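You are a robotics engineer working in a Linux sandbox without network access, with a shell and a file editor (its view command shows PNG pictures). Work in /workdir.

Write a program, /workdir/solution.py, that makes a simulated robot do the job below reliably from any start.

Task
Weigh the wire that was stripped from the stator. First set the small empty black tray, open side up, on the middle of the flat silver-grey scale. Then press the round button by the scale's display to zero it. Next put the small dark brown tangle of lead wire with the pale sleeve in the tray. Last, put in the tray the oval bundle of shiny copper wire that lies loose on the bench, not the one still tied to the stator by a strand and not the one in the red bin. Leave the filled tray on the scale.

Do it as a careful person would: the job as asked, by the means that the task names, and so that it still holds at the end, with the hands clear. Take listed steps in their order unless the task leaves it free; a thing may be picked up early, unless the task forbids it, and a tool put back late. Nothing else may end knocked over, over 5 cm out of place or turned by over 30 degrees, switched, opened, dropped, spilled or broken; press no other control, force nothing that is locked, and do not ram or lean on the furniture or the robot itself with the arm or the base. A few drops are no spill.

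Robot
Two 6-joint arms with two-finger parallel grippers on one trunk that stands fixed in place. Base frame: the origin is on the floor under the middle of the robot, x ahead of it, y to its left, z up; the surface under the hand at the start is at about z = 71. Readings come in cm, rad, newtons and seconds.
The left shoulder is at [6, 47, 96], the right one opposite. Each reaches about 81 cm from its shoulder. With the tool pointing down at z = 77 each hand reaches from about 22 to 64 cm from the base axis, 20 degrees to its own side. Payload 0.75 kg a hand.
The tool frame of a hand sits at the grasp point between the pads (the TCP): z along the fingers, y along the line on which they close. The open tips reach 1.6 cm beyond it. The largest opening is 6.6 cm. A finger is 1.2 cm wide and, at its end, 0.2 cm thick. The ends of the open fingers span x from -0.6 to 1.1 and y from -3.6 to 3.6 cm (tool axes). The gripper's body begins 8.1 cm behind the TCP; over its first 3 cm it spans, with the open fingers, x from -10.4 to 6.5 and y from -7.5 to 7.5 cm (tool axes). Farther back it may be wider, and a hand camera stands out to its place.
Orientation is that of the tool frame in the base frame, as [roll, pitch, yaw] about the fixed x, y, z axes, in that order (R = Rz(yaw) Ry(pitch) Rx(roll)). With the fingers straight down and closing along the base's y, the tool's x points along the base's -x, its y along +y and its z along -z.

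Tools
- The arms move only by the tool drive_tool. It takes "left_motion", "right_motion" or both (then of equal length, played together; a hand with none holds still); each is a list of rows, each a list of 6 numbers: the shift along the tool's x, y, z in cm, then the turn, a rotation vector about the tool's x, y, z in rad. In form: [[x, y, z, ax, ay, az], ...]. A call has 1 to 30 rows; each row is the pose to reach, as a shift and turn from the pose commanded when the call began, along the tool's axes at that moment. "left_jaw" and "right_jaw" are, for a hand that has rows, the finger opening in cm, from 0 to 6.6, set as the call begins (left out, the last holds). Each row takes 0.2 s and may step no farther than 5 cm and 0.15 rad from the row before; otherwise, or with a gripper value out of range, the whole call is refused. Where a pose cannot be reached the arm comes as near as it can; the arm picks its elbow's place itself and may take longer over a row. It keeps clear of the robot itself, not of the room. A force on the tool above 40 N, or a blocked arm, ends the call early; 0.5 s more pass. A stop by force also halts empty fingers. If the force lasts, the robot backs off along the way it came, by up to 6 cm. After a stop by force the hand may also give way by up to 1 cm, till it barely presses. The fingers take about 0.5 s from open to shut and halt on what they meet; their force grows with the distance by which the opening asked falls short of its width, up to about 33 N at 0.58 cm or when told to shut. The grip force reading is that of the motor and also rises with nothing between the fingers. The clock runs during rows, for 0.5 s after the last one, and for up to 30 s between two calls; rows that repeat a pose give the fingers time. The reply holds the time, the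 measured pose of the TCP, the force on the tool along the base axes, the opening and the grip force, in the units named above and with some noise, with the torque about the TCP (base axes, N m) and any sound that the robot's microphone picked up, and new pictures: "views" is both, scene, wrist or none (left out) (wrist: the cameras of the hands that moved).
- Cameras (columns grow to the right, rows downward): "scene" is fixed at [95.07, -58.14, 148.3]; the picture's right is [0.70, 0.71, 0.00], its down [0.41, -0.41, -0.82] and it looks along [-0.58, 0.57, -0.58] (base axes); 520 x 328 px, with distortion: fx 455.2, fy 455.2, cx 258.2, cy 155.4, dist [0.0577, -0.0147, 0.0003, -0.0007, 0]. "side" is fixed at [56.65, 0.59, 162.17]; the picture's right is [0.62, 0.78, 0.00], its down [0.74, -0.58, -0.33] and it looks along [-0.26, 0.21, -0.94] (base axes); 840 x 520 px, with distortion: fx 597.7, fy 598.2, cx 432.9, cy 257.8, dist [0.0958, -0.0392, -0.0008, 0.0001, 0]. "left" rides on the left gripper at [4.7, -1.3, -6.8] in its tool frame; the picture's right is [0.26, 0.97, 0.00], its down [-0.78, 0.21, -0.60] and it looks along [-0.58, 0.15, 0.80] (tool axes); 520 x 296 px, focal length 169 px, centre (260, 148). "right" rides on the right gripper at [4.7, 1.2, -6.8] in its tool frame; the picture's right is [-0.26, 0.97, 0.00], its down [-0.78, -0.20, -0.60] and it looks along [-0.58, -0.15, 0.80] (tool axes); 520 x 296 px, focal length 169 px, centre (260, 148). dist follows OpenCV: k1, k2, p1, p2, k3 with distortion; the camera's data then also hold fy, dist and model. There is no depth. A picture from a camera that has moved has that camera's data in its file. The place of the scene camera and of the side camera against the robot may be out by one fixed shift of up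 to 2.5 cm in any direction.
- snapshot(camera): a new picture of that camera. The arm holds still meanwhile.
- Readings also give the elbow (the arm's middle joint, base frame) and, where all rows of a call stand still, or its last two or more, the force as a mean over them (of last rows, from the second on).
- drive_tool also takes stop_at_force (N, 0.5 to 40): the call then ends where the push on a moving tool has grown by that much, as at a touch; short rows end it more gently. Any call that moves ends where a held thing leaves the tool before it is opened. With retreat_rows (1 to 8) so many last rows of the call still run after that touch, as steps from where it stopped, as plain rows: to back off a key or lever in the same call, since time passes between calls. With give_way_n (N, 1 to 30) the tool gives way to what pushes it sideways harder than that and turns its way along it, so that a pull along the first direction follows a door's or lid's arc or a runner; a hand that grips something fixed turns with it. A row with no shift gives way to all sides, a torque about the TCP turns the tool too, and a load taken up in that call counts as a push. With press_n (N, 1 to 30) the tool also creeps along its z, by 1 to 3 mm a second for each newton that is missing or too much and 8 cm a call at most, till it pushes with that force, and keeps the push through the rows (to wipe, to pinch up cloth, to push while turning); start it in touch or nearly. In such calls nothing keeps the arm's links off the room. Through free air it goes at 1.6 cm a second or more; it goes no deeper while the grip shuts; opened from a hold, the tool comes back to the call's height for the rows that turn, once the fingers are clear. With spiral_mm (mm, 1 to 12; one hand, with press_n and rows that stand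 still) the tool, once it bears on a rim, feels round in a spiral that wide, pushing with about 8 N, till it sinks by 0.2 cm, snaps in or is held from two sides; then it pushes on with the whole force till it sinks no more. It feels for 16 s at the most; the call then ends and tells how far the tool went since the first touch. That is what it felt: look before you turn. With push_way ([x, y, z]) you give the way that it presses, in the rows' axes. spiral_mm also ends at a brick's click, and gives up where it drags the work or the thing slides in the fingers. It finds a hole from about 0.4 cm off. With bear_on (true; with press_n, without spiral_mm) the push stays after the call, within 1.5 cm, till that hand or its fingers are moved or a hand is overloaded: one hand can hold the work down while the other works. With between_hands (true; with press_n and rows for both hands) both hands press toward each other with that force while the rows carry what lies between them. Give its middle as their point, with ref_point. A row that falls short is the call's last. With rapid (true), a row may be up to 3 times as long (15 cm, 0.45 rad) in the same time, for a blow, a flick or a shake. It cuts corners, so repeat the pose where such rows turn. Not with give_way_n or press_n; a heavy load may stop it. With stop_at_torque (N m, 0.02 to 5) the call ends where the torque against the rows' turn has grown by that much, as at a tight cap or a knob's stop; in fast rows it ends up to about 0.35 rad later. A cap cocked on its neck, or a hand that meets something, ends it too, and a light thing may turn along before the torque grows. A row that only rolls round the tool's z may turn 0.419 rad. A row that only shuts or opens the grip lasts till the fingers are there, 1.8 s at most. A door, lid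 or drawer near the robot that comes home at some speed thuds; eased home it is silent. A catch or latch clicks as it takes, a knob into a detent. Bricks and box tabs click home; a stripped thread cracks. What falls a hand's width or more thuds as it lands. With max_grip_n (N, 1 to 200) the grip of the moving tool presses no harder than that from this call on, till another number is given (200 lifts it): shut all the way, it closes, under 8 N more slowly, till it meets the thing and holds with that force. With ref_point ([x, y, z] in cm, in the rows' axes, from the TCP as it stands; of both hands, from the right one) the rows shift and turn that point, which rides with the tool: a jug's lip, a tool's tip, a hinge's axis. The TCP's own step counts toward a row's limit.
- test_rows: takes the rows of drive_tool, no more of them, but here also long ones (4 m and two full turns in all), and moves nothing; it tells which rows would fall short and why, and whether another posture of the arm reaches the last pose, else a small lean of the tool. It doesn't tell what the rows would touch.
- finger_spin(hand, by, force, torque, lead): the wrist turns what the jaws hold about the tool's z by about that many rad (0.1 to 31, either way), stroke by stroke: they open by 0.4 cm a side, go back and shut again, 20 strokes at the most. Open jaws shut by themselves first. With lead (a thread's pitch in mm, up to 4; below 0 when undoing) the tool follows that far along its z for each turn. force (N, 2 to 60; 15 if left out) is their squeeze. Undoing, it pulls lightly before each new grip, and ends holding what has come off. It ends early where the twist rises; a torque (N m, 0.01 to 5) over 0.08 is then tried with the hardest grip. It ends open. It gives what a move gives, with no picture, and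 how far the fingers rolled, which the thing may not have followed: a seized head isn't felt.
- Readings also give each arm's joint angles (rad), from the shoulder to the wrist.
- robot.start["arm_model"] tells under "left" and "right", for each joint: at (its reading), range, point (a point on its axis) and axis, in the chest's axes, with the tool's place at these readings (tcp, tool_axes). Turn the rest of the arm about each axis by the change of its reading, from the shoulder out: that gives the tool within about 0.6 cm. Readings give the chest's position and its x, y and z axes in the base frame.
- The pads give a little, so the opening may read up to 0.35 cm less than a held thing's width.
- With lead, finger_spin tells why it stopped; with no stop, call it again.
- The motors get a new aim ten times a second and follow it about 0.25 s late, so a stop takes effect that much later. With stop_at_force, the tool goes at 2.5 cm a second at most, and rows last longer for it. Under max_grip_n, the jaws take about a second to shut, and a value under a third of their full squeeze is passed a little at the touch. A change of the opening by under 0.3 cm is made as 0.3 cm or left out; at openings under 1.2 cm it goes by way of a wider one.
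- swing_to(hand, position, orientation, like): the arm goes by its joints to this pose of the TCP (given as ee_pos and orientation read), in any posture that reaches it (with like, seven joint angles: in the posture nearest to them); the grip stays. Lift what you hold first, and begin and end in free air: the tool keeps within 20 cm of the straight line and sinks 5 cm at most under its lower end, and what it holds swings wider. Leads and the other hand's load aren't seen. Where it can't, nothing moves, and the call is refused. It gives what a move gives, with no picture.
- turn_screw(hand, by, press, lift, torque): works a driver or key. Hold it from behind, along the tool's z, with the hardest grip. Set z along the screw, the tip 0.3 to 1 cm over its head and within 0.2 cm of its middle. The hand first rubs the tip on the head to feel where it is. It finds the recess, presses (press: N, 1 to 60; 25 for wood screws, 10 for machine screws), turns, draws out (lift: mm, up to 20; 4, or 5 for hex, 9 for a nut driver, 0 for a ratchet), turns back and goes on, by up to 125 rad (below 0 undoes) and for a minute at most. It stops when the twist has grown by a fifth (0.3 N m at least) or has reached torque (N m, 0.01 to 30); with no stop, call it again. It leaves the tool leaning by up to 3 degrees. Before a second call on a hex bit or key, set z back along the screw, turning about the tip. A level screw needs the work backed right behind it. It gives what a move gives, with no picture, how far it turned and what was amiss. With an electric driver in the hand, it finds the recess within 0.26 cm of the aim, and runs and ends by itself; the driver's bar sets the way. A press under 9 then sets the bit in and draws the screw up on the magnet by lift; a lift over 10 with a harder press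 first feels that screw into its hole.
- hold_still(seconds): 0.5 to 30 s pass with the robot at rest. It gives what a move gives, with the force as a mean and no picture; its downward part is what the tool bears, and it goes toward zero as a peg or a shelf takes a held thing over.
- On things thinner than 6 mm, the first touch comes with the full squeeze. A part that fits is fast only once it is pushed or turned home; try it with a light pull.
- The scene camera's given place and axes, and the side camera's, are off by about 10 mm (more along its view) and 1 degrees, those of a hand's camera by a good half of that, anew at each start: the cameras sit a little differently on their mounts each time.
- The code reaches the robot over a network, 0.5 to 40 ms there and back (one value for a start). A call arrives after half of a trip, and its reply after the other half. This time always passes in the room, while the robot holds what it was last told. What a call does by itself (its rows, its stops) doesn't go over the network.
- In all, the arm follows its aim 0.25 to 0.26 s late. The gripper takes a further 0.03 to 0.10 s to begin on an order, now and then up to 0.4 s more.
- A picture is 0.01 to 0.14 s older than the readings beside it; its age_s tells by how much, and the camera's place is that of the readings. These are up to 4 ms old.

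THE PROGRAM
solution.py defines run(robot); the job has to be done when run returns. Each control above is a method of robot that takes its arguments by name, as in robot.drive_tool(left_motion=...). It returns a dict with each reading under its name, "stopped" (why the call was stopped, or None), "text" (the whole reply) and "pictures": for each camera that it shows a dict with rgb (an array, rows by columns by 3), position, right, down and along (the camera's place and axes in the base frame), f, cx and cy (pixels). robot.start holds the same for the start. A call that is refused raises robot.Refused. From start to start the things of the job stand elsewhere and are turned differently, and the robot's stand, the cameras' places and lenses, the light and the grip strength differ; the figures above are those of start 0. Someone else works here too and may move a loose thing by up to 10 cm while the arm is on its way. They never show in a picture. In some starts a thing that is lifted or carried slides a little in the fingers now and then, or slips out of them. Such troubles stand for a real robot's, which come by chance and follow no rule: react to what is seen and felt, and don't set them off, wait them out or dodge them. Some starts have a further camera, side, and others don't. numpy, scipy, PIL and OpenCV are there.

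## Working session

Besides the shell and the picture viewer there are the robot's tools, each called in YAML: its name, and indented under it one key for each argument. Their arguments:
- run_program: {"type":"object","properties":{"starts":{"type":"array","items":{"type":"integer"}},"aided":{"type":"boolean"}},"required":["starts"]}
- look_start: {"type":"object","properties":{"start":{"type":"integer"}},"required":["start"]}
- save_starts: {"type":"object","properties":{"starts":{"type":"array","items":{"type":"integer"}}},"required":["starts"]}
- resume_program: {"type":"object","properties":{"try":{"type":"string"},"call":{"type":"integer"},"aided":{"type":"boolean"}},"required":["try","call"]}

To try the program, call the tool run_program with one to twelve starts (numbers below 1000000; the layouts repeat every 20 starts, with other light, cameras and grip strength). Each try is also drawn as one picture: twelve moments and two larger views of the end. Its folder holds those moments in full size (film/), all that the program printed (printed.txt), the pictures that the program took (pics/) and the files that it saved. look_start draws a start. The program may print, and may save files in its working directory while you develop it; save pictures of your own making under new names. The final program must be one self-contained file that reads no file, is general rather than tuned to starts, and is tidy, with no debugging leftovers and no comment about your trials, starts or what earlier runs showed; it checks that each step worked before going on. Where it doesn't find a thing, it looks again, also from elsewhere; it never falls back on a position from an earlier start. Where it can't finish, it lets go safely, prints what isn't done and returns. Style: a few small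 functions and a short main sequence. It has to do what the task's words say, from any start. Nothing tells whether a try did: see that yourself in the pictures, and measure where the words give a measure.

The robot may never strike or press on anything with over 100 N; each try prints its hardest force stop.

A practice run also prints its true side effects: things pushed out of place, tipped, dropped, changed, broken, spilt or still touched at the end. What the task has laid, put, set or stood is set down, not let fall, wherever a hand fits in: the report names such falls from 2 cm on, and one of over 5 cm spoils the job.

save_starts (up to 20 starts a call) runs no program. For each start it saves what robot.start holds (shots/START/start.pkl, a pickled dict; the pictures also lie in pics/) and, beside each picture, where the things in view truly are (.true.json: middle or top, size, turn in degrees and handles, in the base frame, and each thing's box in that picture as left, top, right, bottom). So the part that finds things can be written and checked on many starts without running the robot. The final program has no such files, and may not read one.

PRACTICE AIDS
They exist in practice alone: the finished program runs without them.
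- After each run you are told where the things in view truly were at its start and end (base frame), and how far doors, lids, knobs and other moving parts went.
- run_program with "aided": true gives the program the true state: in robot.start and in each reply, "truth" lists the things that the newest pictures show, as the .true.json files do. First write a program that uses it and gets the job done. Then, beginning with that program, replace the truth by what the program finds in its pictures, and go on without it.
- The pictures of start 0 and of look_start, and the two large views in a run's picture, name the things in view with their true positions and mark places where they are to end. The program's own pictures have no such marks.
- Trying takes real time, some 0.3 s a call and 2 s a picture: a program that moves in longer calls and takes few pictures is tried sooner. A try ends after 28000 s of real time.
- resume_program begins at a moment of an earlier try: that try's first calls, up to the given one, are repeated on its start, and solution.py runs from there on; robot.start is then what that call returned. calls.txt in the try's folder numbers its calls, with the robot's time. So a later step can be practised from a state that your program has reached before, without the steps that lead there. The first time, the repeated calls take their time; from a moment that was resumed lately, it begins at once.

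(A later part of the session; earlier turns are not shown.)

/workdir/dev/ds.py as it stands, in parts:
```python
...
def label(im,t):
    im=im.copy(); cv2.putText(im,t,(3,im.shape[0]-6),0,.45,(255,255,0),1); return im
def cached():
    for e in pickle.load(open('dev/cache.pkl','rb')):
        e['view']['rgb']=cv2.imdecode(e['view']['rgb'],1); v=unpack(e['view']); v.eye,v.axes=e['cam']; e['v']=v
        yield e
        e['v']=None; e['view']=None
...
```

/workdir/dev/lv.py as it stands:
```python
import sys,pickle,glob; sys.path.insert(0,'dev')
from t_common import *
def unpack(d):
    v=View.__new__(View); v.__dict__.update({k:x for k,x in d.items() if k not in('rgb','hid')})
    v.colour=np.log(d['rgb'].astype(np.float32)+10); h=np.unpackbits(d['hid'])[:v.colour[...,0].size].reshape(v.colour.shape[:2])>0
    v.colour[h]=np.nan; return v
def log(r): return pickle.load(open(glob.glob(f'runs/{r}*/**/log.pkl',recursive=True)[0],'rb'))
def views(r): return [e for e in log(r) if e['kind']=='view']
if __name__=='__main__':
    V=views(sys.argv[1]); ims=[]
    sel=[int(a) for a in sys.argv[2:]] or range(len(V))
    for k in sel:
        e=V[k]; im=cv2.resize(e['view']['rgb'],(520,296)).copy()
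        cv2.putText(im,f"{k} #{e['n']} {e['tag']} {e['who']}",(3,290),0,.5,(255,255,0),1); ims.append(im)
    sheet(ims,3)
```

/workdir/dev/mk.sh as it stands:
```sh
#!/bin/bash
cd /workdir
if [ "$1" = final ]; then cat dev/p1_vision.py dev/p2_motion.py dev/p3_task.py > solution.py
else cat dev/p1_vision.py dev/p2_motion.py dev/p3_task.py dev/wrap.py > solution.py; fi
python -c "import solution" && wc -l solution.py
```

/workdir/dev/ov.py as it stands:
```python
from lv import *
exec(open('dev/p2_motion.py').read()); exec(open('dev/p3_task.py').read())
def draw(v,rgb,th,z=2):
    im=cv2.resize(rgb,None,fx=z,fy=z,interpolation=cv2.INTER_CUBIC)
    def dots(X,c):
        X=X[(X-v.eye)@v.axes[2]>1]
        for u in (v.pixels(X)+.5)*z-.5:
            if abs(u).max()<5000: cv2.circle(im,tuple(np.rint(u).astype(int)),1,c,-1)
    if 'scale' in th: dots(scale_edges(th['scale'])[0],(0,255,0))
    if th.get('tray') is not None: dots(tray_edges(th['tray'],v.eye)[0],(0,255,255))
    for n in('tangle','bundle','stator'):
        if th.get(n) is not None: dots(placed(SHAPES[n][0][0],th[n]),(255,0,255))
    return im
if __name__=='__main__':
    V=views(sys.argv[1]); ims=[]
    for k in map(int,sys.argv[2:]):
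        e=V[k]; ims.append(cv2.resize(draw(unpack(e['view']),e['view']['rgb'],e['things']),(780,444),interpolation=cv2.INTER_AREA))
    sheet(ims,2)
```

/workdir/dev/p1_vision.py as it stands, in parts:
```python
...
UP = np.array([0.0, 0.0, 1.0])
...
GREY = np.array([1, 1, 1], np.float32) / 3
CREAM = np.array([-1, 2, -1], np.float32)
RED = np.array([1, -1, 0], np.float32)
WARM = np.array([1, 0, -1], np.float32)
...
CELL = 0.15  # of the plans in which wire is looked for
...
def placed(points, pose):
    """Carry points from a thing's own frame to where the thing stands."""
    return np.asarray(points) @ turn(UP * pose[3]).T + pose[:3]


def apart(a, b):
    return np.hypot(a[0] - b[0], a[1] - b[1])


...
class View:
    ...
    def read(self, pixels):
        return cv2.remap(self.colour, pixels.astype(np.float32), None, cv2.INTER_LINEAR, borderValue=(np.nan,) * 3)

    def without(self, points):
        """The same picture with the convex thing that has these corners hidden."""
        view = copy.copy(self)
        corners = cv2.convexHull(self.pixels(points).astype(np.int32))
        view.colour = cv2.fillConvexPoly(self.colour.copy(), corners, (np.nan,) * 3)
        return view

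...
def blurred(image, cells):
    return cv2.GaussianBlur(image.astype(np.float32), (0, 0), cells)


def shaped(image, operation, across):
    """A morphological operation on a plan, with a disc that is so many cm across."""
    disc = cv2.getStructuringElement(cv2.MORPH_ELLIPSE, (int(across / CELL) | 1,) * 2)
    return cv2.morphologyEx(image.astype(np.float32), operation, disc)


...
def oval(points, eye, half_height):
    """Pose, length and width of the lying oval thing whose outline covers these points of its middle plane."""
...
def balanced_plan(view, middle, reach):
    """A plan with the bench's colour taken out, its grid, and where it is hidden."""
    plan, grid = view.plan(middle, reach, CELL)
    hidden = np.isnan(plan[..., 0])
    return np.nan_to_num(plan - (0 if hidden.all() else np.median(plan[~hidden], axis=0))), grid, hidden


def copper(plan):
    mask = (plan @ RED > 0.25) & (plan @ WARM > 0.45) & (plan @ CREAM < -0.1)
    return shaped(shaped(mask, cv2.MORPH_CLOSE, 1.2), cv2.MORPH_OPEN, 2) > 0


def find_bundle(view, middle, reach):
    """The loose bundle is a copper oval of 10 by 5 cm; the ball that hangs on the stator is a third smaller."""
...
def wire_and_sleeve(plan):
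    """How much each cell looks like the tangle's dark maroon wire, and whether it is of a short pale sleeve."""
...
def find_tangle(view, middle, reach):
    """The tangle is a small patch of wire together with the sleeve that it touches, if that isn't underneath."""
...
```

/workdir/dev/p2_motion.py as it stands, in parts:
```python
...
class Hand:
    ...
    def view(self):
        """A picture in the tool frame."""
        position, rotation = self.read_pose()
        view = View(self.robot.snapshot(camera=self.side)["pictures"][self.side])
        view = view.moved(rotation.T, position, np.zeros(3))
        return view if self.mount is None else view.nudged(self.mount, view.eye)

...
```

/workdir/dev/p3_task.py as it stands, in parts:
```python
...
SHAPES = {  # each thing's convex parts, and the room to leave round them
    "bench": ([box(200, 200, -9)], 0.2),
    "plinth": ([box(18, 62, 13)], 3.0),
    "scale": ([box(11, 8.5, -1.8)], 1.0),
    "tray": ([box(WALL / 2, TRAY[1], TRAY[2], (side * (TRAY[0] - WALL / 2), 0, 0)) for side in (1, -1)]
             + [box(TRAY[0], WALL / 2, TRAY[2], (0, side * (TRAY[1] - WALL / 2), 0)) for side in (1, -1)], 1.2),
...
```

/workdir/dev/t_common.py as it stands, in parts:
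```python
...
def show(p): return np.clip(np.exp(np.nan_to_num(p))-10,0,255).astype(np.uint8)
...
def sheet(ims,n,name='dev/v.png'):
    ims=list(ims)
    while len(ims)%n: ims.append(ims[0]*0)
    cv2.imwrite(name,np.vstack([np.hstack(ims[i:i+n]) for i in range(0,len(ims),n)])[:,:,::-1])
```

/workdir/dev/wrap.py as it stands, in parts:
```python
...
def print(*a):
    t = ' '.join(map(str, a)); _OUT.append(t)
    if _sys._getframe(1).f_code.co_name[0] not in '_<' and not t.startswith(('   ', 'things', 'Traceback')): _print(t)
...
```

```bash
cd /workdir; grep -n "tangle\|look_from/travel" runs/013_start456/out.txt | cut -c1-200 | head -50; python - <<'E'
import sys; sys.path.insert(0,'dev')
from lv import *
for r in ('013_start456','013_start541'):
    for k,e in enumerate(views(r)): print(r,k,e['n'],e['tag'],e['who'])
E
```

```text
6:#6 t11 r persist/survey/calibrate/look_at/look_from/travel 16 to [34.56 -0.17 95.8 ] err [ 0.06 -0.24 -0.96] deg [-1.5  0.3  0.1] F [-13.2 -23.7  -4.9] gap 6.61
10:#10 t19 l persist/survey/calibrate/look_at/look_from/travel 15 to [33.62  3.33 95.8 ] err [ 0.11  0.17 -0.95] deg [1.2 0.6 0.1] F [-12.9  22.8  -6. ] gap 6.61
16:find tangle persist/survey [ 45.54  27.72  71.   105.6 ]
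18:#16 t26 l persist/survey/look_at/look_from/travel 8 to [ 20.4  25.8 106. ] err [-0.05  0.11 -0.42] deg [ 0.9 -0.3 -0.2] F [-4.7  8.8 -8.2] gap 6.61
22:#19 t32 r persist/put/approach/look_from/travel 10 to [ 28.72 -20.16  91.  ] err [-0.1  -0.45 -0.62] deg [-1.1  0.4 -0.1] F [ -8.3 -10.2   0.7] gap 6.61
39:#31 t54 r persist/put/inspect/look_at/look_from/travel 7 to [35.42  3.33 95.8 ] err [ 0.03 -0.21  0.4 ] deg [ 0.1 -0.6  0. ] F [-15.  -25.7  -7.3] gap 2.03
43:find tangle persist/put/inspect None
45:#34 t58 r persist/tare/view_display/look_from/travel 6 to [32.45 -2.18 82.57] err [-0.07  0.06 -0.53] deg [-0.1  0.3  0. ] F [4.9 6.7 1.4] gap 6.61
53:#41 t68 r persist/tare/view_display/look_from/travel 1 to [32.45 -2.18 82.57] err [0.07 0.06 0.12] deg [ 0.2 -0.2 -0.1] F [12.3 21.1 -4.1] gap 0.0
56:plan tangle left pick [45.82 27.37 73.09] z [-0.19 -0.05 -0.98] x [-0.27  0.96  0.  ] place [44.76  7.43 75.27] z [ 0.2   0.   -0.98] x [ 0.02 -1.    0.  ]
58:#45 t80 l persist/put/approach/look_from/travel 17 to [47.64 28.31 81.78] err [0.07 0.17 0.03] deg [ 0.5  0.1 -0. ] F [-17.1   8.3   2.8] gap 6.61
59:find tangle persist/put/approach None
61:find tangle persist/put/approach/sightings [ 45.51  27.72  71.   106.54]
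62:plan tangle left pick [45.8  27.37 73.09] z [-0.19 -0.06 -0.98] x [-0.28  0.96  0.  ] place [44.76  7.43 75.27] z [ 0.2   0.   -0.98] x [ 0.02 -1.    0.  ]
63:#49 t89 l persist/put/approach/look_from/travel 16 to [47.6  28.34 81.78] err [-0.11  0.26 -0.75] deg [0.6 0.9 0.7] F [-17.6   7.3   0.8] gap 6.61
64:find tangle persist/put/approach None
65:find tangle persist/put/approach/sightings [ 44.67  27.08  71.   101.5 ]
66:plan tangle left pick [44.93 26.7  73.09] z [-0.19 -0.04 -0.98] x [-0.2   0.98  0.  ] place [44.76  7.43 75.27] z [ 0.2   0.   -0.98] x [ 0.02 -1.    0.  ]
67:#52 t91 l persist/put/approach/look_from/travel 2 to [46.81 27.51 81.78] err [-0.04  0.08 -0.14] deg [ 0.2  0.3 -0.2] F [13.1 -4.5 -5.4] gap 6.61
68:find tangle persist/put/approach None
69:#54 t93 l persist/put/approach/sightings/look_at/look_from/travel 6 to [49. 37. 94.] err [ 0.08 -0.03  0.1 ] deg [-0.3 -0.4  0.1] F [ 1.7 -1.4 -6.9] gap 6.61
70:find tangle persist/put/approach/sightings [44.24 28.44 71.   99.07]
71:plan tangle left pick [44.49 28.05 73.09] z [-0.2  -0.03 -0.98] x [-0.16  0.99  0.  ] place [44.76  7.43 75.27] z [ 0.2   0.   -0.98] x [ 0.02 -1.    0.  ]
72:#56 t96 l persist/put/approach/look_from/travel 6 to [46.4  28.78 81.78] err [-0.04  0.08  0.08] deg [-0.1  0.1 -0.3] F [-15.7   6.4   2.2] gap 6.61
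73:find tangle persist/put/approach None
74:#58 t98 l persist/put/approach/sightings/look_at/look_from/travel 8 to [33. 37. 94.] err [ 0.05 -0.17  0.2 ] deg [-0.1 -0.9  0.3] F [14.  -5.3 -0.1] gap 6.61
75:find tangle persist/put/approach/sightings [43.66 28.26 71.   80.82]
76:plan tangle left pick [43.65 28.21 72.97] z [-0.08 -0.47 -0.88] x [ 0.14  0.87 -0.48] place [39.49 -0.36 75.15] z [-0.33 -0.35 -0.88] x [ 0.61  0.64 -0.48]
77:#60 t101 l persist/put/approach/look_from/travel 7 to [44.5  33.47 80.65] err [-0.35  0.02 -0.28] deg [-0.2  0.9 -0.2] F [-15.2  -0.4   3.2] gap 6.61
78:find tangle persist/put/approach [43.84 28.22 71.   67.35]
82:   TRUTH lead wire tangle [44.7, 27.7, 72.2] 69.0 5
84:   TRUTH lead wire tangle [44.5, 27.5, 79.1] 69.0 5
86:   TRUTH lead wire tangle [40.0, -0.4, 78.8] 47.0 4
88:   TRUTH lead wire tangle [39.7, -0.7, 78.9] 47.0 4
90:   TRUTH lead wire tangle [39.8, -0.9, 79.3] 47.0 4
92:   TRUTH lead wire tangle [39.9, -1.0, 75.1] 47.0 5
94:   TRUTH lead wire tangle [40.1, -0.9, 74.4] 59.0 0
97:#73 t125 l persist/put/inspect/look_at/look_from/travel 7 to [45.92  9.39 95.8 ] err [0.15 0.11 0.08] deg [-0.1 -0.1 -0.1] F [-0.2 -0.4 -8.7] gap 3.31
101:find tangle persist/put/inspect [39.51 -0.21 73.18 45.42]
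104:#76 t134 l persist/put/approach/look_from/travel 26 to [43.77 20.43 84.  ] err [ 0.03 -0.09  0.44] deg [-0.7 -0.1 -0.4] F [ 16.2 -12.7  -3.3] gap 6.61
121:#88 t156 l persist/put/inspect/look_at/look_from/travel 6 to [36.36  6.83 95.8 ] err [0.21 0.16 0.37] deg [-0.5 -0.8  0. ] F [ 15.9 -19.8   2.5] gap 6.12
124:find tangle persist/put/inspect [39.34 -0.49 73.18 54.15]
128:things {'bench': array([ 0.,  0., 71.,  0.]), 'plinth': array([-0.62, -0.08, 71.  ,  0.  ]), 'scale': array([40.62,  3.33, 72.8 ,  0.05]), 'stator': array([ 28.6,  25.8,  71. , 120. ]), 'tray': ar
013_start456 0 5 scene persist/survey/sightings
013_start456 1 7 right persist/survey/calibrate/look_at/look_from
013_start456 2 8 right persist/survey/calibrate
013_start456 3 11 left persist/survey/calibrate/look_at/look_from
013_start456 4 12 left persist/survey/calibrate
013_start456 5 14 scene persist/survey
013_start456 6 15 side persist/survey
013_start456 7 17 left persist/survey/look_at/look_from
013_start456 8 20 right persist/put/approach/look_from
013_start456 9 33 right persist/put/inspect/look_at/look_from
013_start456 10 35 right persist/tare/view_display/look_from
013_start456 11 43 right persist/tare/view_display/look_from
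013_start456 12 46 left persist/put/approach/look_from
013_start456 13 48 scene persist/put/approach/sightings
013_start456 14 50 left persist/put/approach/look_from
013_start456 15 51 side persist/put/approach/sightings
013_start456 16 53 left persist/put/approach/look_from
013_start456 17 55 left persist/put/approach/sightings/look_at/look_from
013_start456 18 57 left persist/put/approach/look_from
013_start456 19 59 left persist/put/approach/sightings/look_at/look_from
013_start456 20 61 left persist/put/approach/look_from
013_start456 21 75 left persist/put/inspect/look_at/look_from
013_start456 22 77 left persist/put/approach/look_from
013_start456 23 89 left persist/put/inspect/look_at/look_from
013_start541 0 5 scene persist/survey/sightings
013_start541 1 7 right persist/survey/calibrate/look_at/look_from
013_start541 2 8 right persist/survey/calibrate
013_start541 3 11 left persist/survey/calibrate/look_at/look_from
013_start541 4 12 left persist/survey/calibrate
013_start541 5 14 scene persist/survey
013_start541 6 15 side persist/survey
013_start541 7 17 left persist/survey/look_at/look_from
013_start541 8 20 right persist/put/approach/look_from
013_start541 9 32 left persist/put/inspect/look_at/look_from
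013_start541 10 34 left persist/tare/view_display/look_from
013_start541 11 42 left persist/tare/view_display/look_from
013_start541 12 44 left persist/put/approach/look_from
013_start541 13 58 left persist/put/inspect/look_at/look_from
013_start541 14 60 left persist/put/approach/look_from
013_start541 15 62 scene persist/put/approach/sightings
013_start541 16 64 left persist/put/approach/look_from
013_start541 17 78 left persist/put/approach/look_from
013_start541 18 90 left persist/put/inspect/look_at/look_from
```

```bash
cd /workdir; python - <<'E'
import sys; sys.path.insert(0,'dev')
from lv import *
ims=[]
for r,ks in (('013_start456',(12,18,20)),('013_start541',(14,16,17))):
    V=views(r)
    for k in ks: ims.append(V[k]['view']['rgb'])
sheet(ims,3)
E
grep "find bundle" runs/013_start541/out.txt
```

```text
find bundle persist/survey [50.85 25.57 71.   85.82]
find bundle persist/put/inspect None
find bundle persist/put/inspect None
find bundle persist/put/approach None
find bundle persist/put/approach/sightings [50.83 25.59 71.   86.17]
find bundle persist/put/approach [51.63 25.91 71.   87.72]
find bundle persist/put/approach [51.1  25.61 71.   87.29]
find bundle persist/put/inspect [49.84 10.48 73.18 89.15]
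```

View /workdir/dev/v.png

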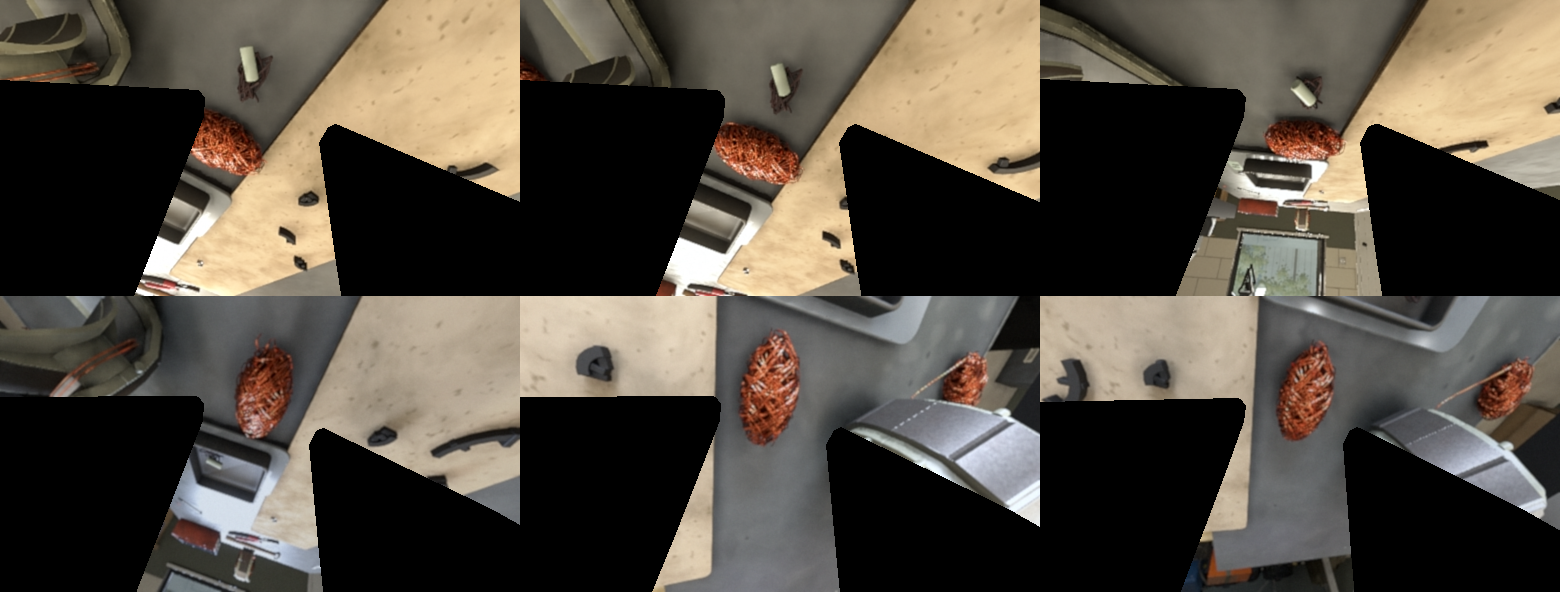

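```bash
cd /workdir; cat > dev/c4.py <<'E'
import sys; sys.path.insert(0,'dev')
from lv import *
import p1_vision as P
old=P.oval
def ov(*a):
    r=old(*a); print('   oval',r[0],round(r[1],2),round(r[2],2)); return r
P.oval=ov
ims=[]
V=views('013_start456')
for k in (12,14,16,18,20):
    e=V[k]; v=unpack(e['view']); mid=np.r_[e['things']['tangle'][:2],71]; print(k,P.find_tangle(v,mid,10))
    plan,grid,hidden=balanced_plan(v,mid+1.3*UP,14); w,s=wire_and_sleeve(plan)
    free = shaped(copper(plan) | hidden, cv2.MORPH_DILATE, 1.3) == 0; w=w*free; s=s*free
    lk=blurred(w, 0.6 / CELL) * (0.5 + 0.5 * shaped(blurred(s, 0.4 / CELL), cv2.MORPH_DILATE, 5)); print('  like',lk.max())
    a=show(v.plan(mid+1.3*UP,14,CELL)[0]); b=np.dstack([w*255,s*255,0*w]).astype(np.uint8)
    ims.append(cv2.resize(np.vstack([a,b]),None,fx=1.6,fy=1.6))
V=views('013_start541')
e=V[14]; v=unpack(e['view']); mid=np.r_[e['things']['bundle'][:2],71]; print(P.find_bundle(v,mid,10))
plan,grid,hidden=balanced_plan(v,mid+2.3*UP,14); a=show(v.plan(mid+2.3*UP,14,CELL)[0]); b=np.dstack([copper(plan)*255]*3).astype(np.uint8)
ims.append(cv2.resize(np.vstack([a,b]),None,fx=1.6,fy=1.6))
sheet(ims,6)
E
python dev/c4.py
```

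```text
12 None
  like 0.23034097
14 None
  like 0.23357168
   oval [44.62 27.89 71.    1.77] 4.52 2.54
16 [44.62 27.89 71.    1.77]
  like 0.62341136
   oval [44.62 27.9  71.    1.72] 4.51 2.71
18 [44.62 27.9  71.    1.72]
  like 0.64194405
   oval [43.85 28.24 71.    1.16] 3.24 2.13
20 [43.85 28.24 71.    1.16]
  like 0.5080668
   oval [51.85 27.03 71.    1.57] 8.01 5.6
None
```

View /workdir/dev/v.png

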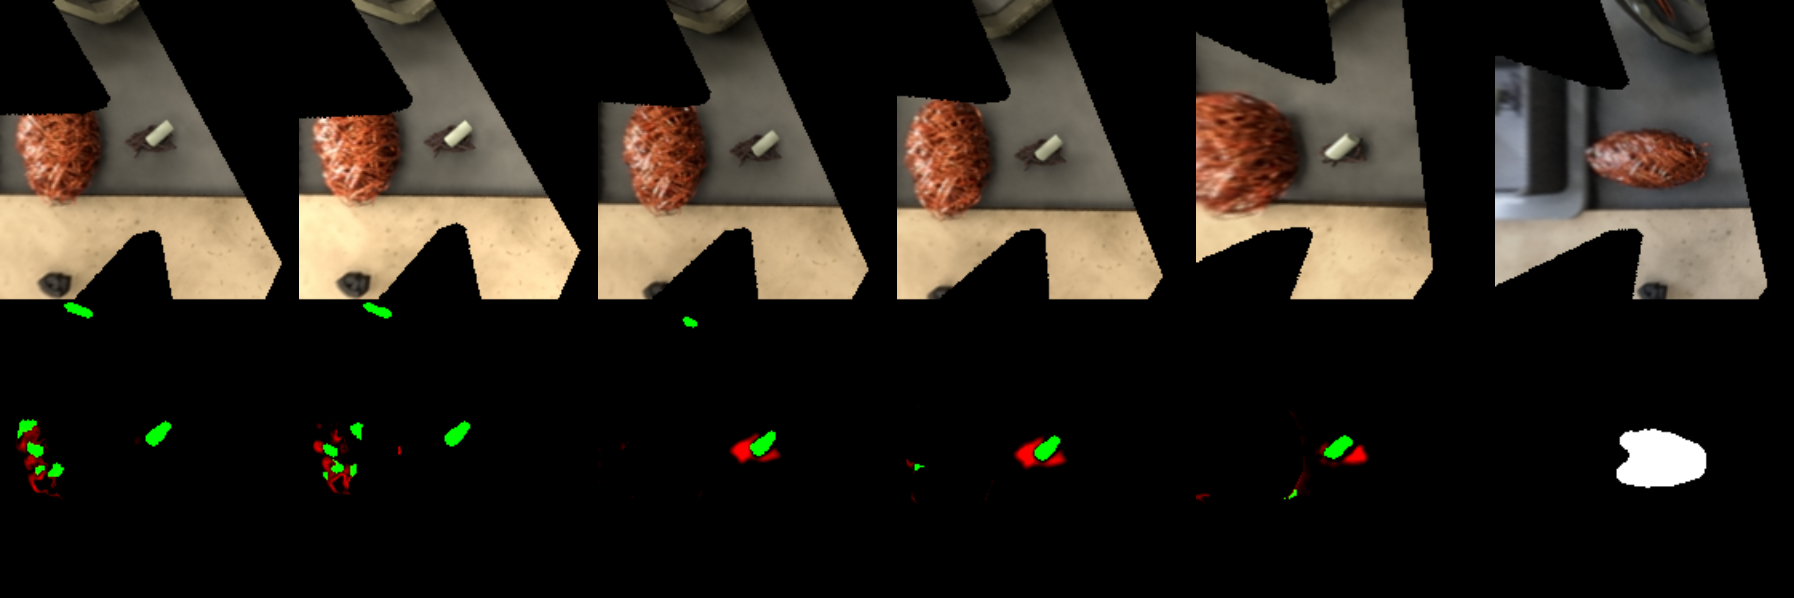

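```bash
cd /workdir; cat dev/all1.py dev/ds.py dev/cache.py; nproc
```

```text
from ds import *
R={};ims=[];Z=[]
def note(name,kind,e,p,T,expect,tol):
    out='none' if p is None else 'hit' if T is not None and apart(p,T)<tol else 'false'
    R.setdefault((name,kind),[]).append(out)
    if out=='false': ims.append(label(crop(e,p),f"{e['run'][9:]} {e['k']} {name} {kind}"))
    elif out=='none' and expect: ims.append(label(crop(e,T),f"{e['run'][9:]} {e['k']} miss {name[:3]} {kind}"))
for e in cached():
    if e['hand'] and e['hand']['gap']<6: continue
    if e['hand'] and e['who'].startswith('survey') and e['k']<4: continue
    st=np.array([*placed((-12.7, 22.6, -1.8), e['scale']), e['scale'][3] + np.radians(-53)])
    if e['hand'] and 'tare' in e['who']:
        v=copy.copy(e['v']); v.colour=v.colour.copy(); v=v.without(placed(box(*TRAY) * [1.04, 1.04, 1.1], e['T']['tray']))
        Z.append(int(shows_zero(aligned(v,e['scale'],[0.7, 0.7, 0.7, 0.02, 0.02, 0.02]),e['scale'])))
    for name,f in (('tray',find_tray),('bundle',find_bundle),('tangle',find_tangle)):
        if name=='tangle': e['v']=e['v'].without(placed(SHAPES['stator'][0][0],st))
        T=e['T'].get(name)
        if T is None: continue
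        z=71 if T[2]<72.5 else DECK+(name!='tray')*WALL; fr=framed(e,name)
        if not e['hand']: note(name,'zone',e,f(e['v'],*ZONE),T,fr>.99,4.5); continue
        if fr>.95 and apart(e['v'].eye,T)<18: note(name,'near',e,f(e['v'],np.array([T[0]+1,T[1]-1,z]),10),T,True,2.2)
        elif name!='tray' or fr<.1:
            m=e['hand']['pose'][0].copy(); m[2]=71; note(name,'sweep',e,f(e['v'],m,18),T,False,4.5)
for k in sorted(R): print(k,{o:R[k].count(o) for o in set(R[k])})
print(Z); sheet(ims[:48],8)
from ov import *
import os
NAMES=dict(tray='small tray',tangle='lead wire tangle',bundle='finished copper bundle',stator='nearly stripped stator',scale='scrap scale')
HALF=dict(tray=1.5,tangle=1.2,bundle=2.3,stator=8.1,scale=-.9)
def entries(pats=('0',)):
    for d in sorted(sum([glob.glob(f'runs/{a}*') for a in pats],[])):
        if int(d[5:8])<7 or not os.path.exists(d+'/log.pkl'): continue
        L=pickle.load(open(d+'/log.pkl','rb')); V=[e for e in L if e['kind']=='view']
        if not V or not V[-1]['truth']: continue
        sc=next((e['things']['scale'] for e in V if 'scale' in e['things']),None)
        if sc is None: continue
        ts=V[0]['truth']['scrap scale']['centre']; seen={}
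        calls={e['n']:e for e in L if e['kind']=='call'}
        for k,e in enumerate(V):
            e['run']=d[5:]; e['k']=k; e['T']={}; e['scale']=sc
            now={t['name'] for t in calls[e['n']]['reply'].get('truth',[])}
            for n,full in NAMES.items():
                t=e['truth'].get(full)
                cand=[x for x in calls[e['n']]['reply'].get('truth',[]) if x['name']==full and x['centre'][1]>-55]
                if cand: t=cand[0]
                if t and t['centre'][1]<-55: t=seen.get(n)
                if t:
                    seen[n]=t
                    p=placed(np.r_[np.subtract(t['centre'],ts)[:2],0],sc); e['T'][n]=np.array([p[0],p[1],t['centre'][2]-HALF[n],np.radians(t['yaw'])+sc[3]])
                    e['T'][n+'_tilt']=t.get('tilt',0)
            v=unpack(e['view'])
            if e['who']=='survey' and e['tag'] in('scene','side'):
                v=registered(v,sc,[2,2,2,.015,.015,.05])
                if v is None: print('unregistered',e['run'],e['tag']); continue
            e['v']=v
            yield e
def framed(e,n,pad=0):
    """share of the thing's outline that is in the clear part of the picture"""
    if n not in e['T']: return 0
    X=placed(np.vstack(SHAPES[n][0]),e['T'][n]); X=np.vstack([X,(X+X.mean(0))/2])
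    return np.isfinite(e['v'].read(e['v'].pixels(X[None]))[0,:,0]).mean()
def label(im,t):
    im=im.copy(); cv2.putText(im,t,(3,im.shape[0]-6),0,.45,(255,255,0),1); return im
def cached():
    for e in pickle.load(open('dev/cache.pkl','rb')):
        e['view']['rgb']=cv2.imdecode(e['view']['rgb'],1); v=unpack(e['view']); v.eye,v.axes=e['cam']; e['v']=v
        yield e
        e['v']=None; e['view']=None
def crop(e,p,r=7,cell=.07):
    return show(e['v'].plan(p[:3]+UP,r,cell)[0])[::-1,::-1]
from ds import *
import pickle
out=[]
for e in entries():
    v=e.pop('v'); e['cam']=(v.eye,v.axes); e.pop('truth'); e.pop('things')
    ok,buf=cv2.imencode('.png',e['view']['rgb']); e['view']['rgb']=buf; out.append(e)
pickle.dump(out,open('dev/cache.pkl','wb')); print(len(out))
2
```

```bash
cd /workdir; cat dev/ov.py | head -20; ./dev/mk.sh final; time python dev/cache.py; time python dev/all1.py
```

```text
from lv import *
exec(open('dev/p2_motion.py').read()); exec(open('dev/p3_task.py').read())
def draw(v,rgb,th,z=2):
    im=cv2.resize(rgb,None,fx=z,fy=z,interpolation=cv2.INTER_CUBIC)
    def dots(X,c):
        X=X[(X-v.eye)@v.axes[2]>1]
        for u in (v.pixels(X)+.5)*z-.5:
            if abs(u).max()<5000: cv2.circle(im,tuple(np.rint(u).astype(int)),1,c,-1)
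    if 'scale' in th: dots(scale_edges(th['scale'])[0],(0,255,0))
    if th.get('tray') is not None: dots(tray_edges(th['tray'],v.eye)[0],(0,255,255))
    for n in('tangle','bundle','stator'):
        if th.get(n) is not None: dots(placed(SHAPES[n][0][0],th[n]),(255,0,255))
    return im
if __name__=='__main__':
    V=views(sys.argv[1]); ims=[]
    for k in map(int,sys.argv[2:]):
        e=V[k]; ims.append(cv2.resize(draw(unpack(e['view']),e['view']['rgb'],e['things']),(780,444),interpolation=cv2.INTER_AREA))
    sheet(ims,2)
903 solution.py
unregistered 009_start330 side
unregistered 011_start330 side
520
('bundle', 'near') {'hit': 60, 'none': 8}
('bundle', 'sweep') {'hit': 2, 'none': 256}
('bundle', 'zone') {'hit': 92, 'none': 2}
('tangle', 'near') {'hit': 83, 'none': 6}
('tangle', 'sweep') {'hit': 8, 'none': 224, 'false': 5}
('tangle', 'zone') {'hit': 89, 'none': 4, 'false': 1}
('tray', 'near') {'hit': 55}
('tray', 'sweep') {'none': 33}
('tray', 'zone') {'hit': 93, 'false': 1}
[0, 1, 0, 1, 0, 1, 0, 1, 0, 1, 0, 1, 0, 1, 0, 1, 0, 1, 0, 1, 0, 1, 0, 1, 0, 1, 0, 1, 0, 1, 0, 1, 0, 1, 0, 1, 0, 1, 0, 1, 0, 1, 0, 1, 0, 1, 0, 1, 0, 1, 0, 1, 0, 1]
real	0m9.347s
user	0m8.917s
sys	0m0.561s

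real	1m3.888s
user	1m3.429s
sys	0m1.204s
```

View /workdir/dev/v.png

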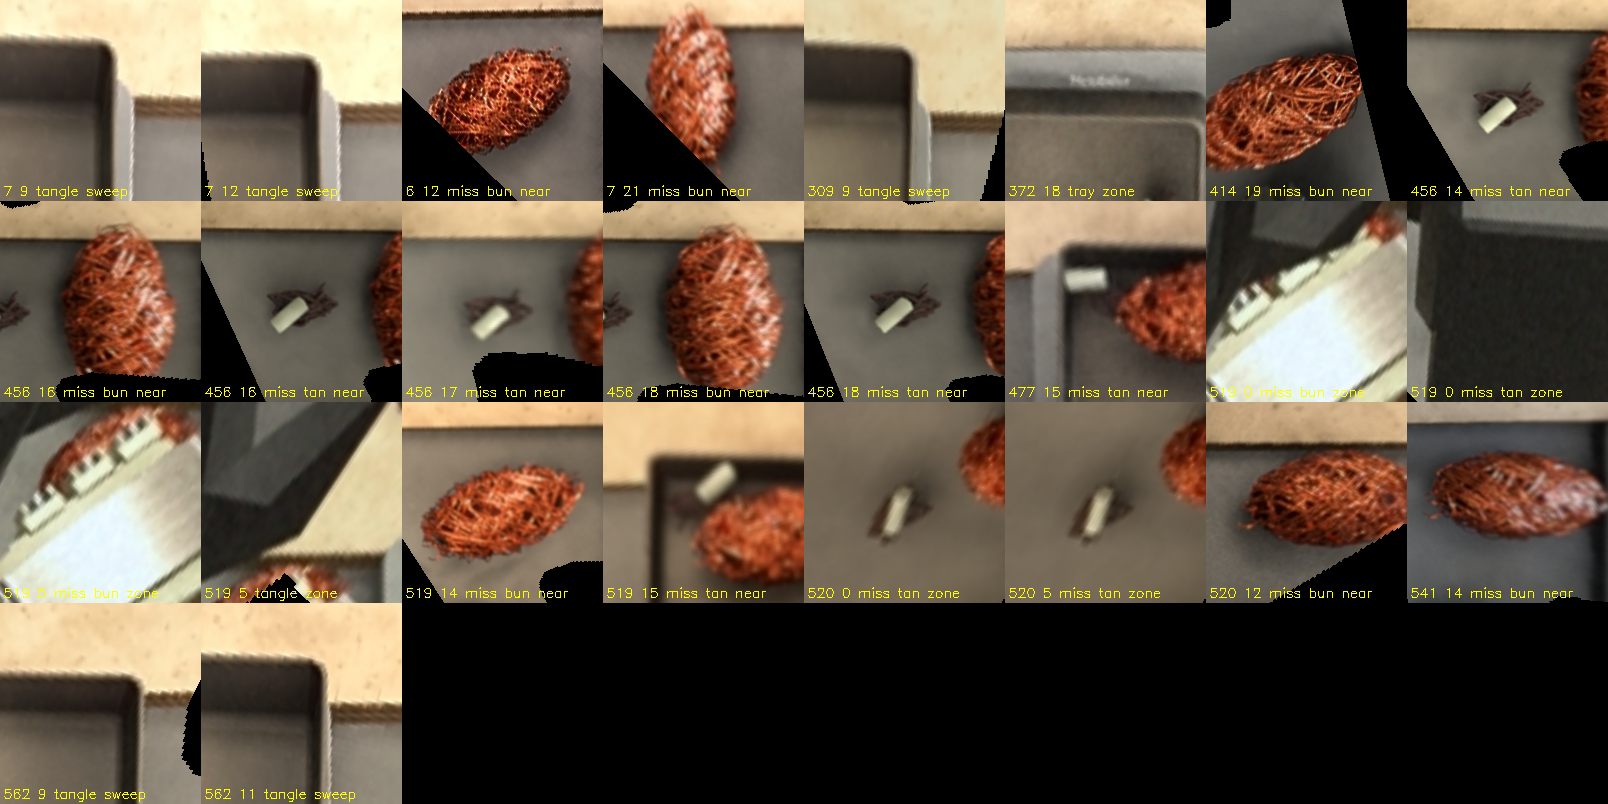

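```bash
cd /workdir; wc -l dev/p[123]_[vmt]*.py; python - <<'E'
s=open('dev/p1_vision.py').read()
s=s.replace('''    """A plan with the bench's colour taken out, its grid, and where it is hidden."""
    plan, grid = view.plan(middle, reach, CELL)
    hidden = np.isnan(plan[..., 0])
    return np.nan_to_num(plan - (0 if hidden.all() else np.median(plan[~hidden], axis=0))), grid, hidden
''','''    """A plan with the colour of the dark bench mat taken out, its grid, and where it is hidden."""
    plan, grid = view.plan(middle, reach, CELL)
    hidden = np.isnan(plan[..., 0])
    seen = plan[~hidden]
    mat = np.median(seen[seen @ GREY <= np.quantile(seen @ GREY, 0.6)], axis=0) if len(seen) else 0
    return np.nan_to_num(plan - mat), grid, hidden
''')
s=s.replace('''    mask = (plan @ RED > 0.25) & (plan @ WARM > 0.45) & (plan @ CREAM < -0.1)
    return shaped(shaped(mask, cv2.MORPH_CLOSE, 1.2), cv2.MORPH_OPEN, 2) > 0
''','''    dull, glaring = (plan @ RED > 0.25) & (plan @ WARM > 0.45), (plan @ RED > 0.15) & (plan @ GREY > 0.3)
    return shaped(shaped((dull | glaring) & (plan @ CREAM < -0.1), cv2.MORPH_CLOSE, 1.2), cv2.MORPH_OPEN, 2) > 0
''')
open('dev/p1_vision.py','w').write(s)
E
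python dev/all1.py
```

```text
  311 dev/p1_vision.py
  180 dev/p2_motion.py
  412 dev/p3_task.py
  903 total
('bundle', 'near') {'hit': 62, 'none': 6}
('bundle', 'sweep') {'hit': 3, 'none': 255}
('bundle', 'zone') {'hit': 92, 'none': 2}
('tangle', 'near') {'hit': 89}
('tangle', 'sweep') {'false': 5, 'hit': 8, 'none': 224}
('tangle', 'zone') {'hit': 89, 'none': 5}
('tray', 'near') {'hit': 55}
('tray', 'sweep') {'none': 33}
('tray', 'zone') {'false': 1, 'hit': 93}
[0, 1, 0, 1, 0, 1, 0, 1, 0, 1, 0, 1, 0, 1, 0, 1, 0, 1, 0, 1, 0, 1, 0, 1, 0, 1, 0, 1, 0, 1, 0, 1, 0, 1, 0, 1, 0, 1, 0, 1, 0, 1, 0, 1, 0, 1, 0, 1, 0, 1, 0, 1, 0, 1]
```

View /workdir/dev/v.png

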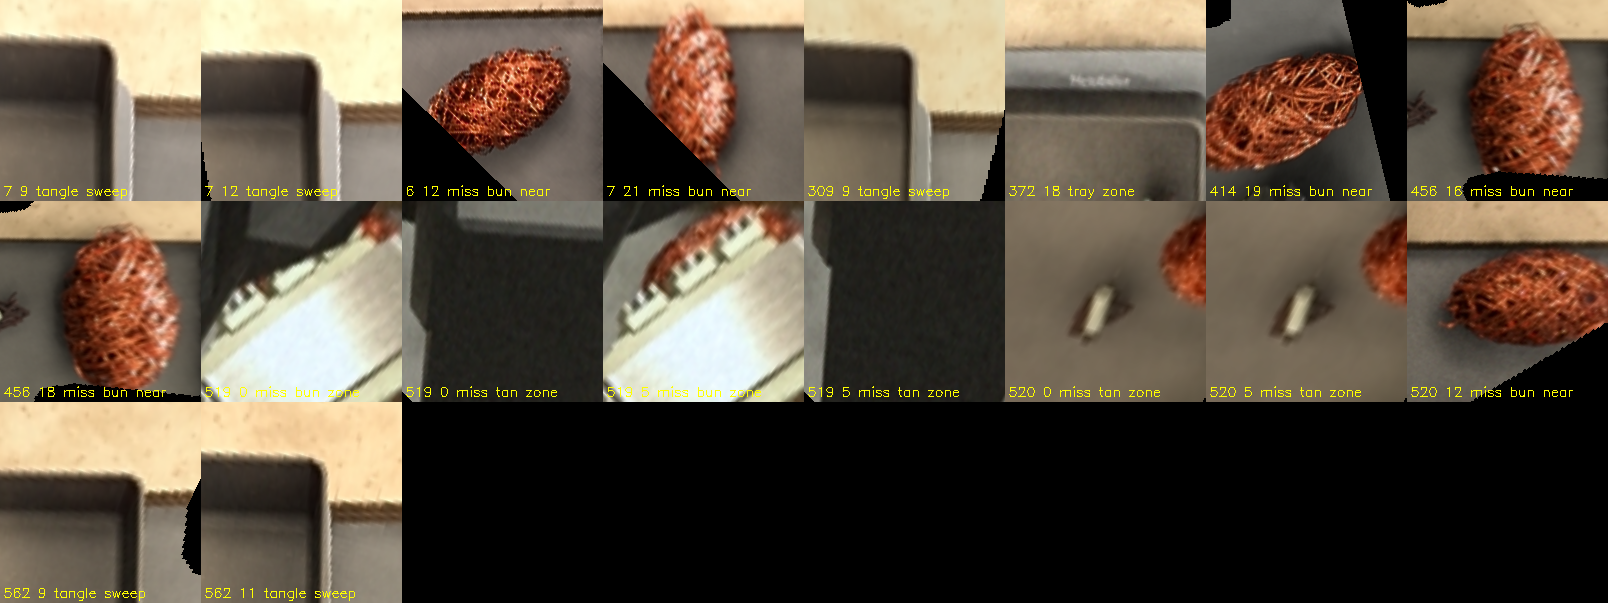

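```bash
cd /workdir; cat > dev/c5.py <<'E'
from ds import *
def ft(view, middle, reach):
    plan, grid, hidden = balanced_plan(view, middle + 1.3 * UP, reach + 4)
    free = shaped(copper(plan) | hidden, cv2.MORPH_DILATE, 1.3) == 0
    wire, sleeve = (part * free for part in wire_and_sleeve(plan))
    likeness = blurred(wire, 0.6 / CELL) * (0.5 + 0.5 * shaped(blurred(sleeve, 0.4 / CELL), cv2.MORPH_DILATE, 5))
    seed = np.unravel_index(likeness.argmax(), likeness.shape)
    near = np.linalg.norm(grid - grid[seed], axis=2) < 3.8
    labels, _ = ndimage.label(shaped(near & ((wire > 0.4) | sleeve), cv2.MORPH_CLOSE, 0.9))
    if not labels[seed]: return None
    m=labels == labels[seed]
    pose, length, width = oval(grid[m], view.eye, 1.3)
    g=plan@GREY
    return pose,[likeness[seed],length,width,(sleeve&m).sum()*CELL**2, np.median(g[sleeve&m]) if (sleeve&m).any() else -9, np.median((plan@CREAM)[sleeve&m]) if (sleeve&m).any() else -9,np.median((plan@RED)[m&(wire>.4)]),np.median((plan@CREAM)[m&(wire>.4)])],(plan,wire,sleeve,seed)
Tt=[];ims=[]
for e in cached():
    if not e['hand'] or e['hand']['gap']<6: continue
    T=e['T'].get('tangle')
    st=np.array([*placed((-12.7, 22.6, -1.8), e['scale']), e['scale'][3] + np.radians(-53)])
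    v=e['v'].without(placed(SHAPES['stator'][0][0],st))
    m=e['hand']['pose'][0].copy(); m[2]=71
    cases=[(m,18)]
    if 'tray' in e['T'] and e['T']['tray'][2]>72.5: cases.append((np.r_[e['T']['tray'][:2],73.2],10))
    for m,reach in cases:
        r=ft(v,m,reach)
        if r is None: continue
        hit=T is not None and apart(r[0],T)<4
        if hit: Tt.append(r[1])
        elif r[1][0]>.25:
            print(e['run'],e['k'],e['who'][-35:],reach,np.array(r[1]))
            plan,w,s,seed=r[2]; a=np.clip(np.exp(plan)*100,0,255).astype(np.uint8); b=np.dstack([w*255,s*255,0*w]).astype(np.uint8)
            c=[np.pad(x,((40,40),(40,40),(0,0)))[seed[0]:seed[0]+80,seed[1]:seed[1]+80] for x in(a,b)]
            ims.append(cv2.resize(np.vstack(c),None,fx=2,fy=2))
print(np.percentile(np.array(Tt),[0,2,5,10,50,90,100],axis=0)); sheet(ims[:33],11)
E
python dev/c5.py
```

```text
007_start7 8 carry/look_at 18 [ 0.32  1.4   0.    0.   -9.   -9.    0.08 -0.07]
007_start7 8 carry/look_at 10 [ 0.27  1.6   0.    0.   -9.   -9.    0.05 -0.06]
007_start7 9 tare 18 [ 0.54  5.66  1.71  2.83  0.37 -0.03  0.09 -0.09]
007_start7 9 tare 10 [ 0.65  6.    1.74  2.25  0.51 -0.02  0.05 -0.06]
007_start7 12 tare 18 [ 0.7   6.77  2.43  4.59  0.33 -0.02  0.1  -0.09]
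007_start7 12 tare 10 [ 0.74  5.54  0.    2.41  0.5  -0.02  0.06 -0.08]
008_start1 3 survey/look_at/look_from 18 [ 0.27  5.16  1.27  3.26  0.15  0.11  0.12 -0.08]
008_start1 8 tare/look_from 18 [ 0.47  3.95  0.    1.87  0.28 -0.02  0.09 -0.1 ]
008_start1 8 tare/look_from 10 [ 0.58  4.86  1.11  1.91  0.25 -0.02  0.07 -0.06]
008_start1 9 tare 18 [ 0.35  2.63  1.73  0.85  0.01 -0.02  0.09 -0.1 ]
008_start1 9 tare 10 [ 0.52  5.09  0.5   1.44  0.28 -0.03  0.07 -0.06]
008_start1 10 put/settled/look_at/look_from 10 [ 0.26  5.67  0.32  0.   -9.   -9.    0.06 -0.06]
008_start1 13 put/settled/look_at/look_from 18 [ 0.25  2.13  0.    0.   -9.   -9.    0.03 -0.07]
008_start6 7 put/settled/look_at/look_from 18 [ 0.31  2.97  1.59  0.   -9.   -9.    0.06 -0.04]
008_start6 8 tare/look_from 10 [ 0.25  2.81  0.    0.   -9.   -9.    0.04 -0.05]
008_start6 9 tare 10 [ 0.26  3.    0.    0.   -9.   -9.    0.04 -0.04]
008_start7 13 put/settled/look_at/look_from 18 [ 0.31  7.48  0.    0.   -9.   -9.    0.11 -0.13]
008_start7 14 put/carry/approach/look_from 18 [ 0.36  5.73  0.    0.   -9.   -9.    0.08 -0.1 ]
008_start7 17 tare/look_from 18 [ 0.6   3.94  0.    1.4   0.36 -0.03  0.11 -0.1 ]
008_start7 17 tare/look_from 10 [ 0.66  4.93  1.27  1.28  0.47 -0.03  0.05 -0.07]
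008_start7 18 tare 18 [ 0.59  4.26  0.8   1.28  0.31 -0.01  0.07 -0.07]
008_start7 18 tare 10 [ 0.37  2.77  0.    0.   -9.   -9.    0.05 -0.07]
008_start7 19 put/carry/approach/look_from 10 [ 0.38  4.33  2.31  0.   -9.   -9.   -0.01 -0.06]
011_start223 8 tare/look_from 18 [ 0.31  6.32  0.    0.   -9.   -9.   -0.01 -0.07]
011_start223 8 tare/look_from 10 [ 0.35  5.29  0.    0.   -9.   -9.   -0.01 -0.06]
011_start223 9 tare 10 [ 0.35  6.9   1.06  0.56  0.68  0.01 -0.01 -0.06]
011_start265 5 put/carry/approach/look_from 18 [ 0.26  2.68  0.    0.   -9.   -9.   -0.01 -0.09]
011_start265 9 tare/look_from 10 [ 0.53  2.63  0.    0.   -9.   -9.    0.08 -0.06]
011_start265 10 tare 18 [ 0.44  5.11  0.    1.73  0.31 -0.03  0.09 -0.09]
011_start265 10 tare 10 [ 0.68  5.41  0.    1.87  0.26 -0.03  0.08 -0.08]
011_start288 5 put/carry/approach/look_from 18 [ 0.31  6.99  2.91  0.   -9.   -9.    0.01 -0.07]
011_start309 7 put/settled/look_at/look_from 18 [ 0.27  3.88  0.    0.   -9.   -9.    0.07 -0.06]
011_start309 7 put/settled/look_at/look_from 10 [ 0.29  3.67  0.    0.   -9.   -9.    0.07 -0.06]
011_start309 8 tare/look_from 18 [ 0.38  2.67  0.    0.   -9.   -9.    0.09 -0.1 ]
011_start309 8 tare/look_from 10 [ 0.59  4.35  0.    0.   -9.   -9.    0.07 -0.08]
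011_start309 9 tare 18 [ 0.53  5.67  1.47  1.93  0.33 -0.03  0.09 -0.1 ]
011_start309 9 tare 10 [ 0.62  6.39  2.16  1.69  0.29 -0.03  0.07 -0.08]
011_start309 14 put/carry/approach/look_from 18 [ 0.33  2.1   0.    0.   -9.   -9.    0.05 -0.07]
011_start330 7 put/settled/look_at/look_from 18 [ 0.31  2.51  0.94  0.   -9.   -9.    0.11 -0.08]
011_start330 7 put/settled/look_at/look_from 10 [ 0.29  2.5   0.94  0.   -9.   -9.    0.1  -0.07]
011_start330 8 tare/look_from 18 [ 0.57  4.34  0.    2.05  0.14 -0.03  0.16 -0.12]
011_start330 8 tare/look_from 10 [ 0.66  5.2   0.    1.67  0.14 -0.03  0.13 -0.09]
011_start330 9 tare 18 [ 0.49  4.23  0.94  2.21  0.13 -0.03  0.14 -0.11]
011_start330 9 tare 10 [ 0.64  5.9   1.03  1.93  0.08 -0.03  0.13 -0.08]
011_start351 8 tare/look_from 10 [ 0.32  3.11  0.    0.   -9.   -9.    0.06 -0.05]
011_start351 9 tare 18 [ 0.27  2.32  0.    0.   -9.   -9.    0.08 -0.09]
011_start372 12 tare/look_from 18 [ 0.31  4.25  0.    2.61  0.49 -0.03  0.1  -0.09]
011_start372 12 tare/look_from 10 [ 0.44  5.15  0.    2.25  0.52 -0.02  0.04 -0.05]
011_start372 13 tare 18 [ 0.44  5.16  0.    2.83  0.48 -0.03  0.06 -0.08]
011_start372 13 tare 10 [ 0.44  5.44  0.    2.32  0.51 -0.03  0.06 -0.06]
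011_start372 17 put/carry/approach/look_from 18 [ 0.3   6.78  0.    0.   -9.   -9.    0.09 -0.07]
011_start372 19 put/carry/approach/look_from 18 [ 0.28  5.96  0.    0.   -9.   -9.    0.08 -0.07]
012_start414 4 persist/survey/calibrate 18 [ 0.28  5.09  0.34  2.36  0.3   0.07  0.15 -0.08]
013_start435 10 persist/tare/view_display/look_from 18 [ 0.28  1.32  0.    0.   -9.   -9.    0.06 -0.09]
013_start435 10 persist/tare/view_display/look_from 10 [ 0.29  1.09  0.    0.   -9.   -9.    0.06 -0.08]
013_start456 14 persist/put/approach/look_from 10 [ 0.3   4.85  2.01  6.84 -0.58 -0.04  0.06 -0.1 ]
013_start456 20 persist/put/approach/look_from 10 [ 0.6   5.92  0.    3.8   0.85 -0.03  0.14 -0.14]
013_start477 12 persist/put/approach/look_from 10 [ 0.68  6.85  0.    0.9  -0.77 -0.02  0.09 -0.09]
013_start519 10 persist/tare/view_display/look_from 18 [ 0.38  4.81  0.    1.82  0.22 -0.02  0.1  -0.11]
013_start519 10 persist/tare/view_display/look_from 10 [ 0.49  4.78  0.    1.62  0.19 -0.02  0.08 -0.07]
013_start519 11 persist/tare/view_display/look_from 18 [ 0.32  3.42  0.    0.   -9.   -9.    0.09 -0.09]
013_start519 11 persist/tare/view_display/look_from 10 [ 0.48  6.85  0.    1.64  0.09 -0.01  0.07 -0.06]
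013_start520 9 rsist/put/inspect/look_at/look_from 18 [ 0.3   2.29  1.07  0.   -9.   -9.    0.03 -0.05]
013_start520 11 persist/tare/view_display/look_from 10 [ 0.25  2.87  0.    0.   -9.   -9.   -0.01 -0.09]
013_start520 12 persist/put/approach/look_from 10 [ 0.29  4.88  1.84  0.   -9.   -9.   -0.1  -0.06]
013_start562 9 persist/put/approach/look_from 18 [ 0.47  5.81  1.59  0.   -9.   -9.    0.09 -0.09]
013_start562 9 persist/put/approach/look_from 10 [ 0.46  5.82  1.15  0.   -9.   -9.    0.12 -0.1 ]
013_start562 10 persist/tare/view_display/look_from 18 [ 0.32  2.23  0.6   0.   -9.   -9.    0.06 -0.09]
013_start562 10 persist/tare/view_display/look_from 10 [ 0.36  3.51  0.    0.   -9.   -9.    0.05 -0.06]
013_start562 11 persist/tare/view_display/look_from 18 [ 0.6   4.35  1.44  0.83  0.18 -0.02  0.07 -0.09]
013_start562 11 persist/tare/view_display/look_from 10 [ 0.42  4.87  0.    0.   -9.   -9.    0.06 -0.07]
013_start586 8 persist/put/approach/look_from 18 [ 0.46  5.23  0.    0.   -9.   -9.   -0.04 -0.06]
013_start607 11 persist/tare/view_display/look_from 18 [ 0.32  2.63  0.    0.   -9.   -9.    0.05 -0.06]
[[ 0.17  0.86  0.    0.   -9.   -9.   -0.05 -0.18]
 [ 0.26  1.65  0.    0.   -9.   -9.    0.01 -0.15]
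 [ 0.32  2.78  0.    0.   -9.   -9.    0.04 -0.14]
 [ 0.43  3.5   1.3   1.02  0.1  -0.01  0.05 -0.14]
 [ 0.74  5.08  2.74  3.06  0.5   0.08  0.11 -0.11]
 [ 0.82  5.73  3.18  4.09  0.68  0.12  0.14 -0.08]
 [ 0.9   7.39  4.91  5.29  0.82  0.15  0.17 -0.05]]
numpy/_core/fromnumeric.py:3860: RuntimeWarning: Mean of empty slice.
  return _methods._mean(a, axis=axis, dtype=dtype,
numpy/_core/_methods.py:144: RuntimeWarning: invalid value encountered in divide
  ret = ret.dtype.type(ret / rcount)
```

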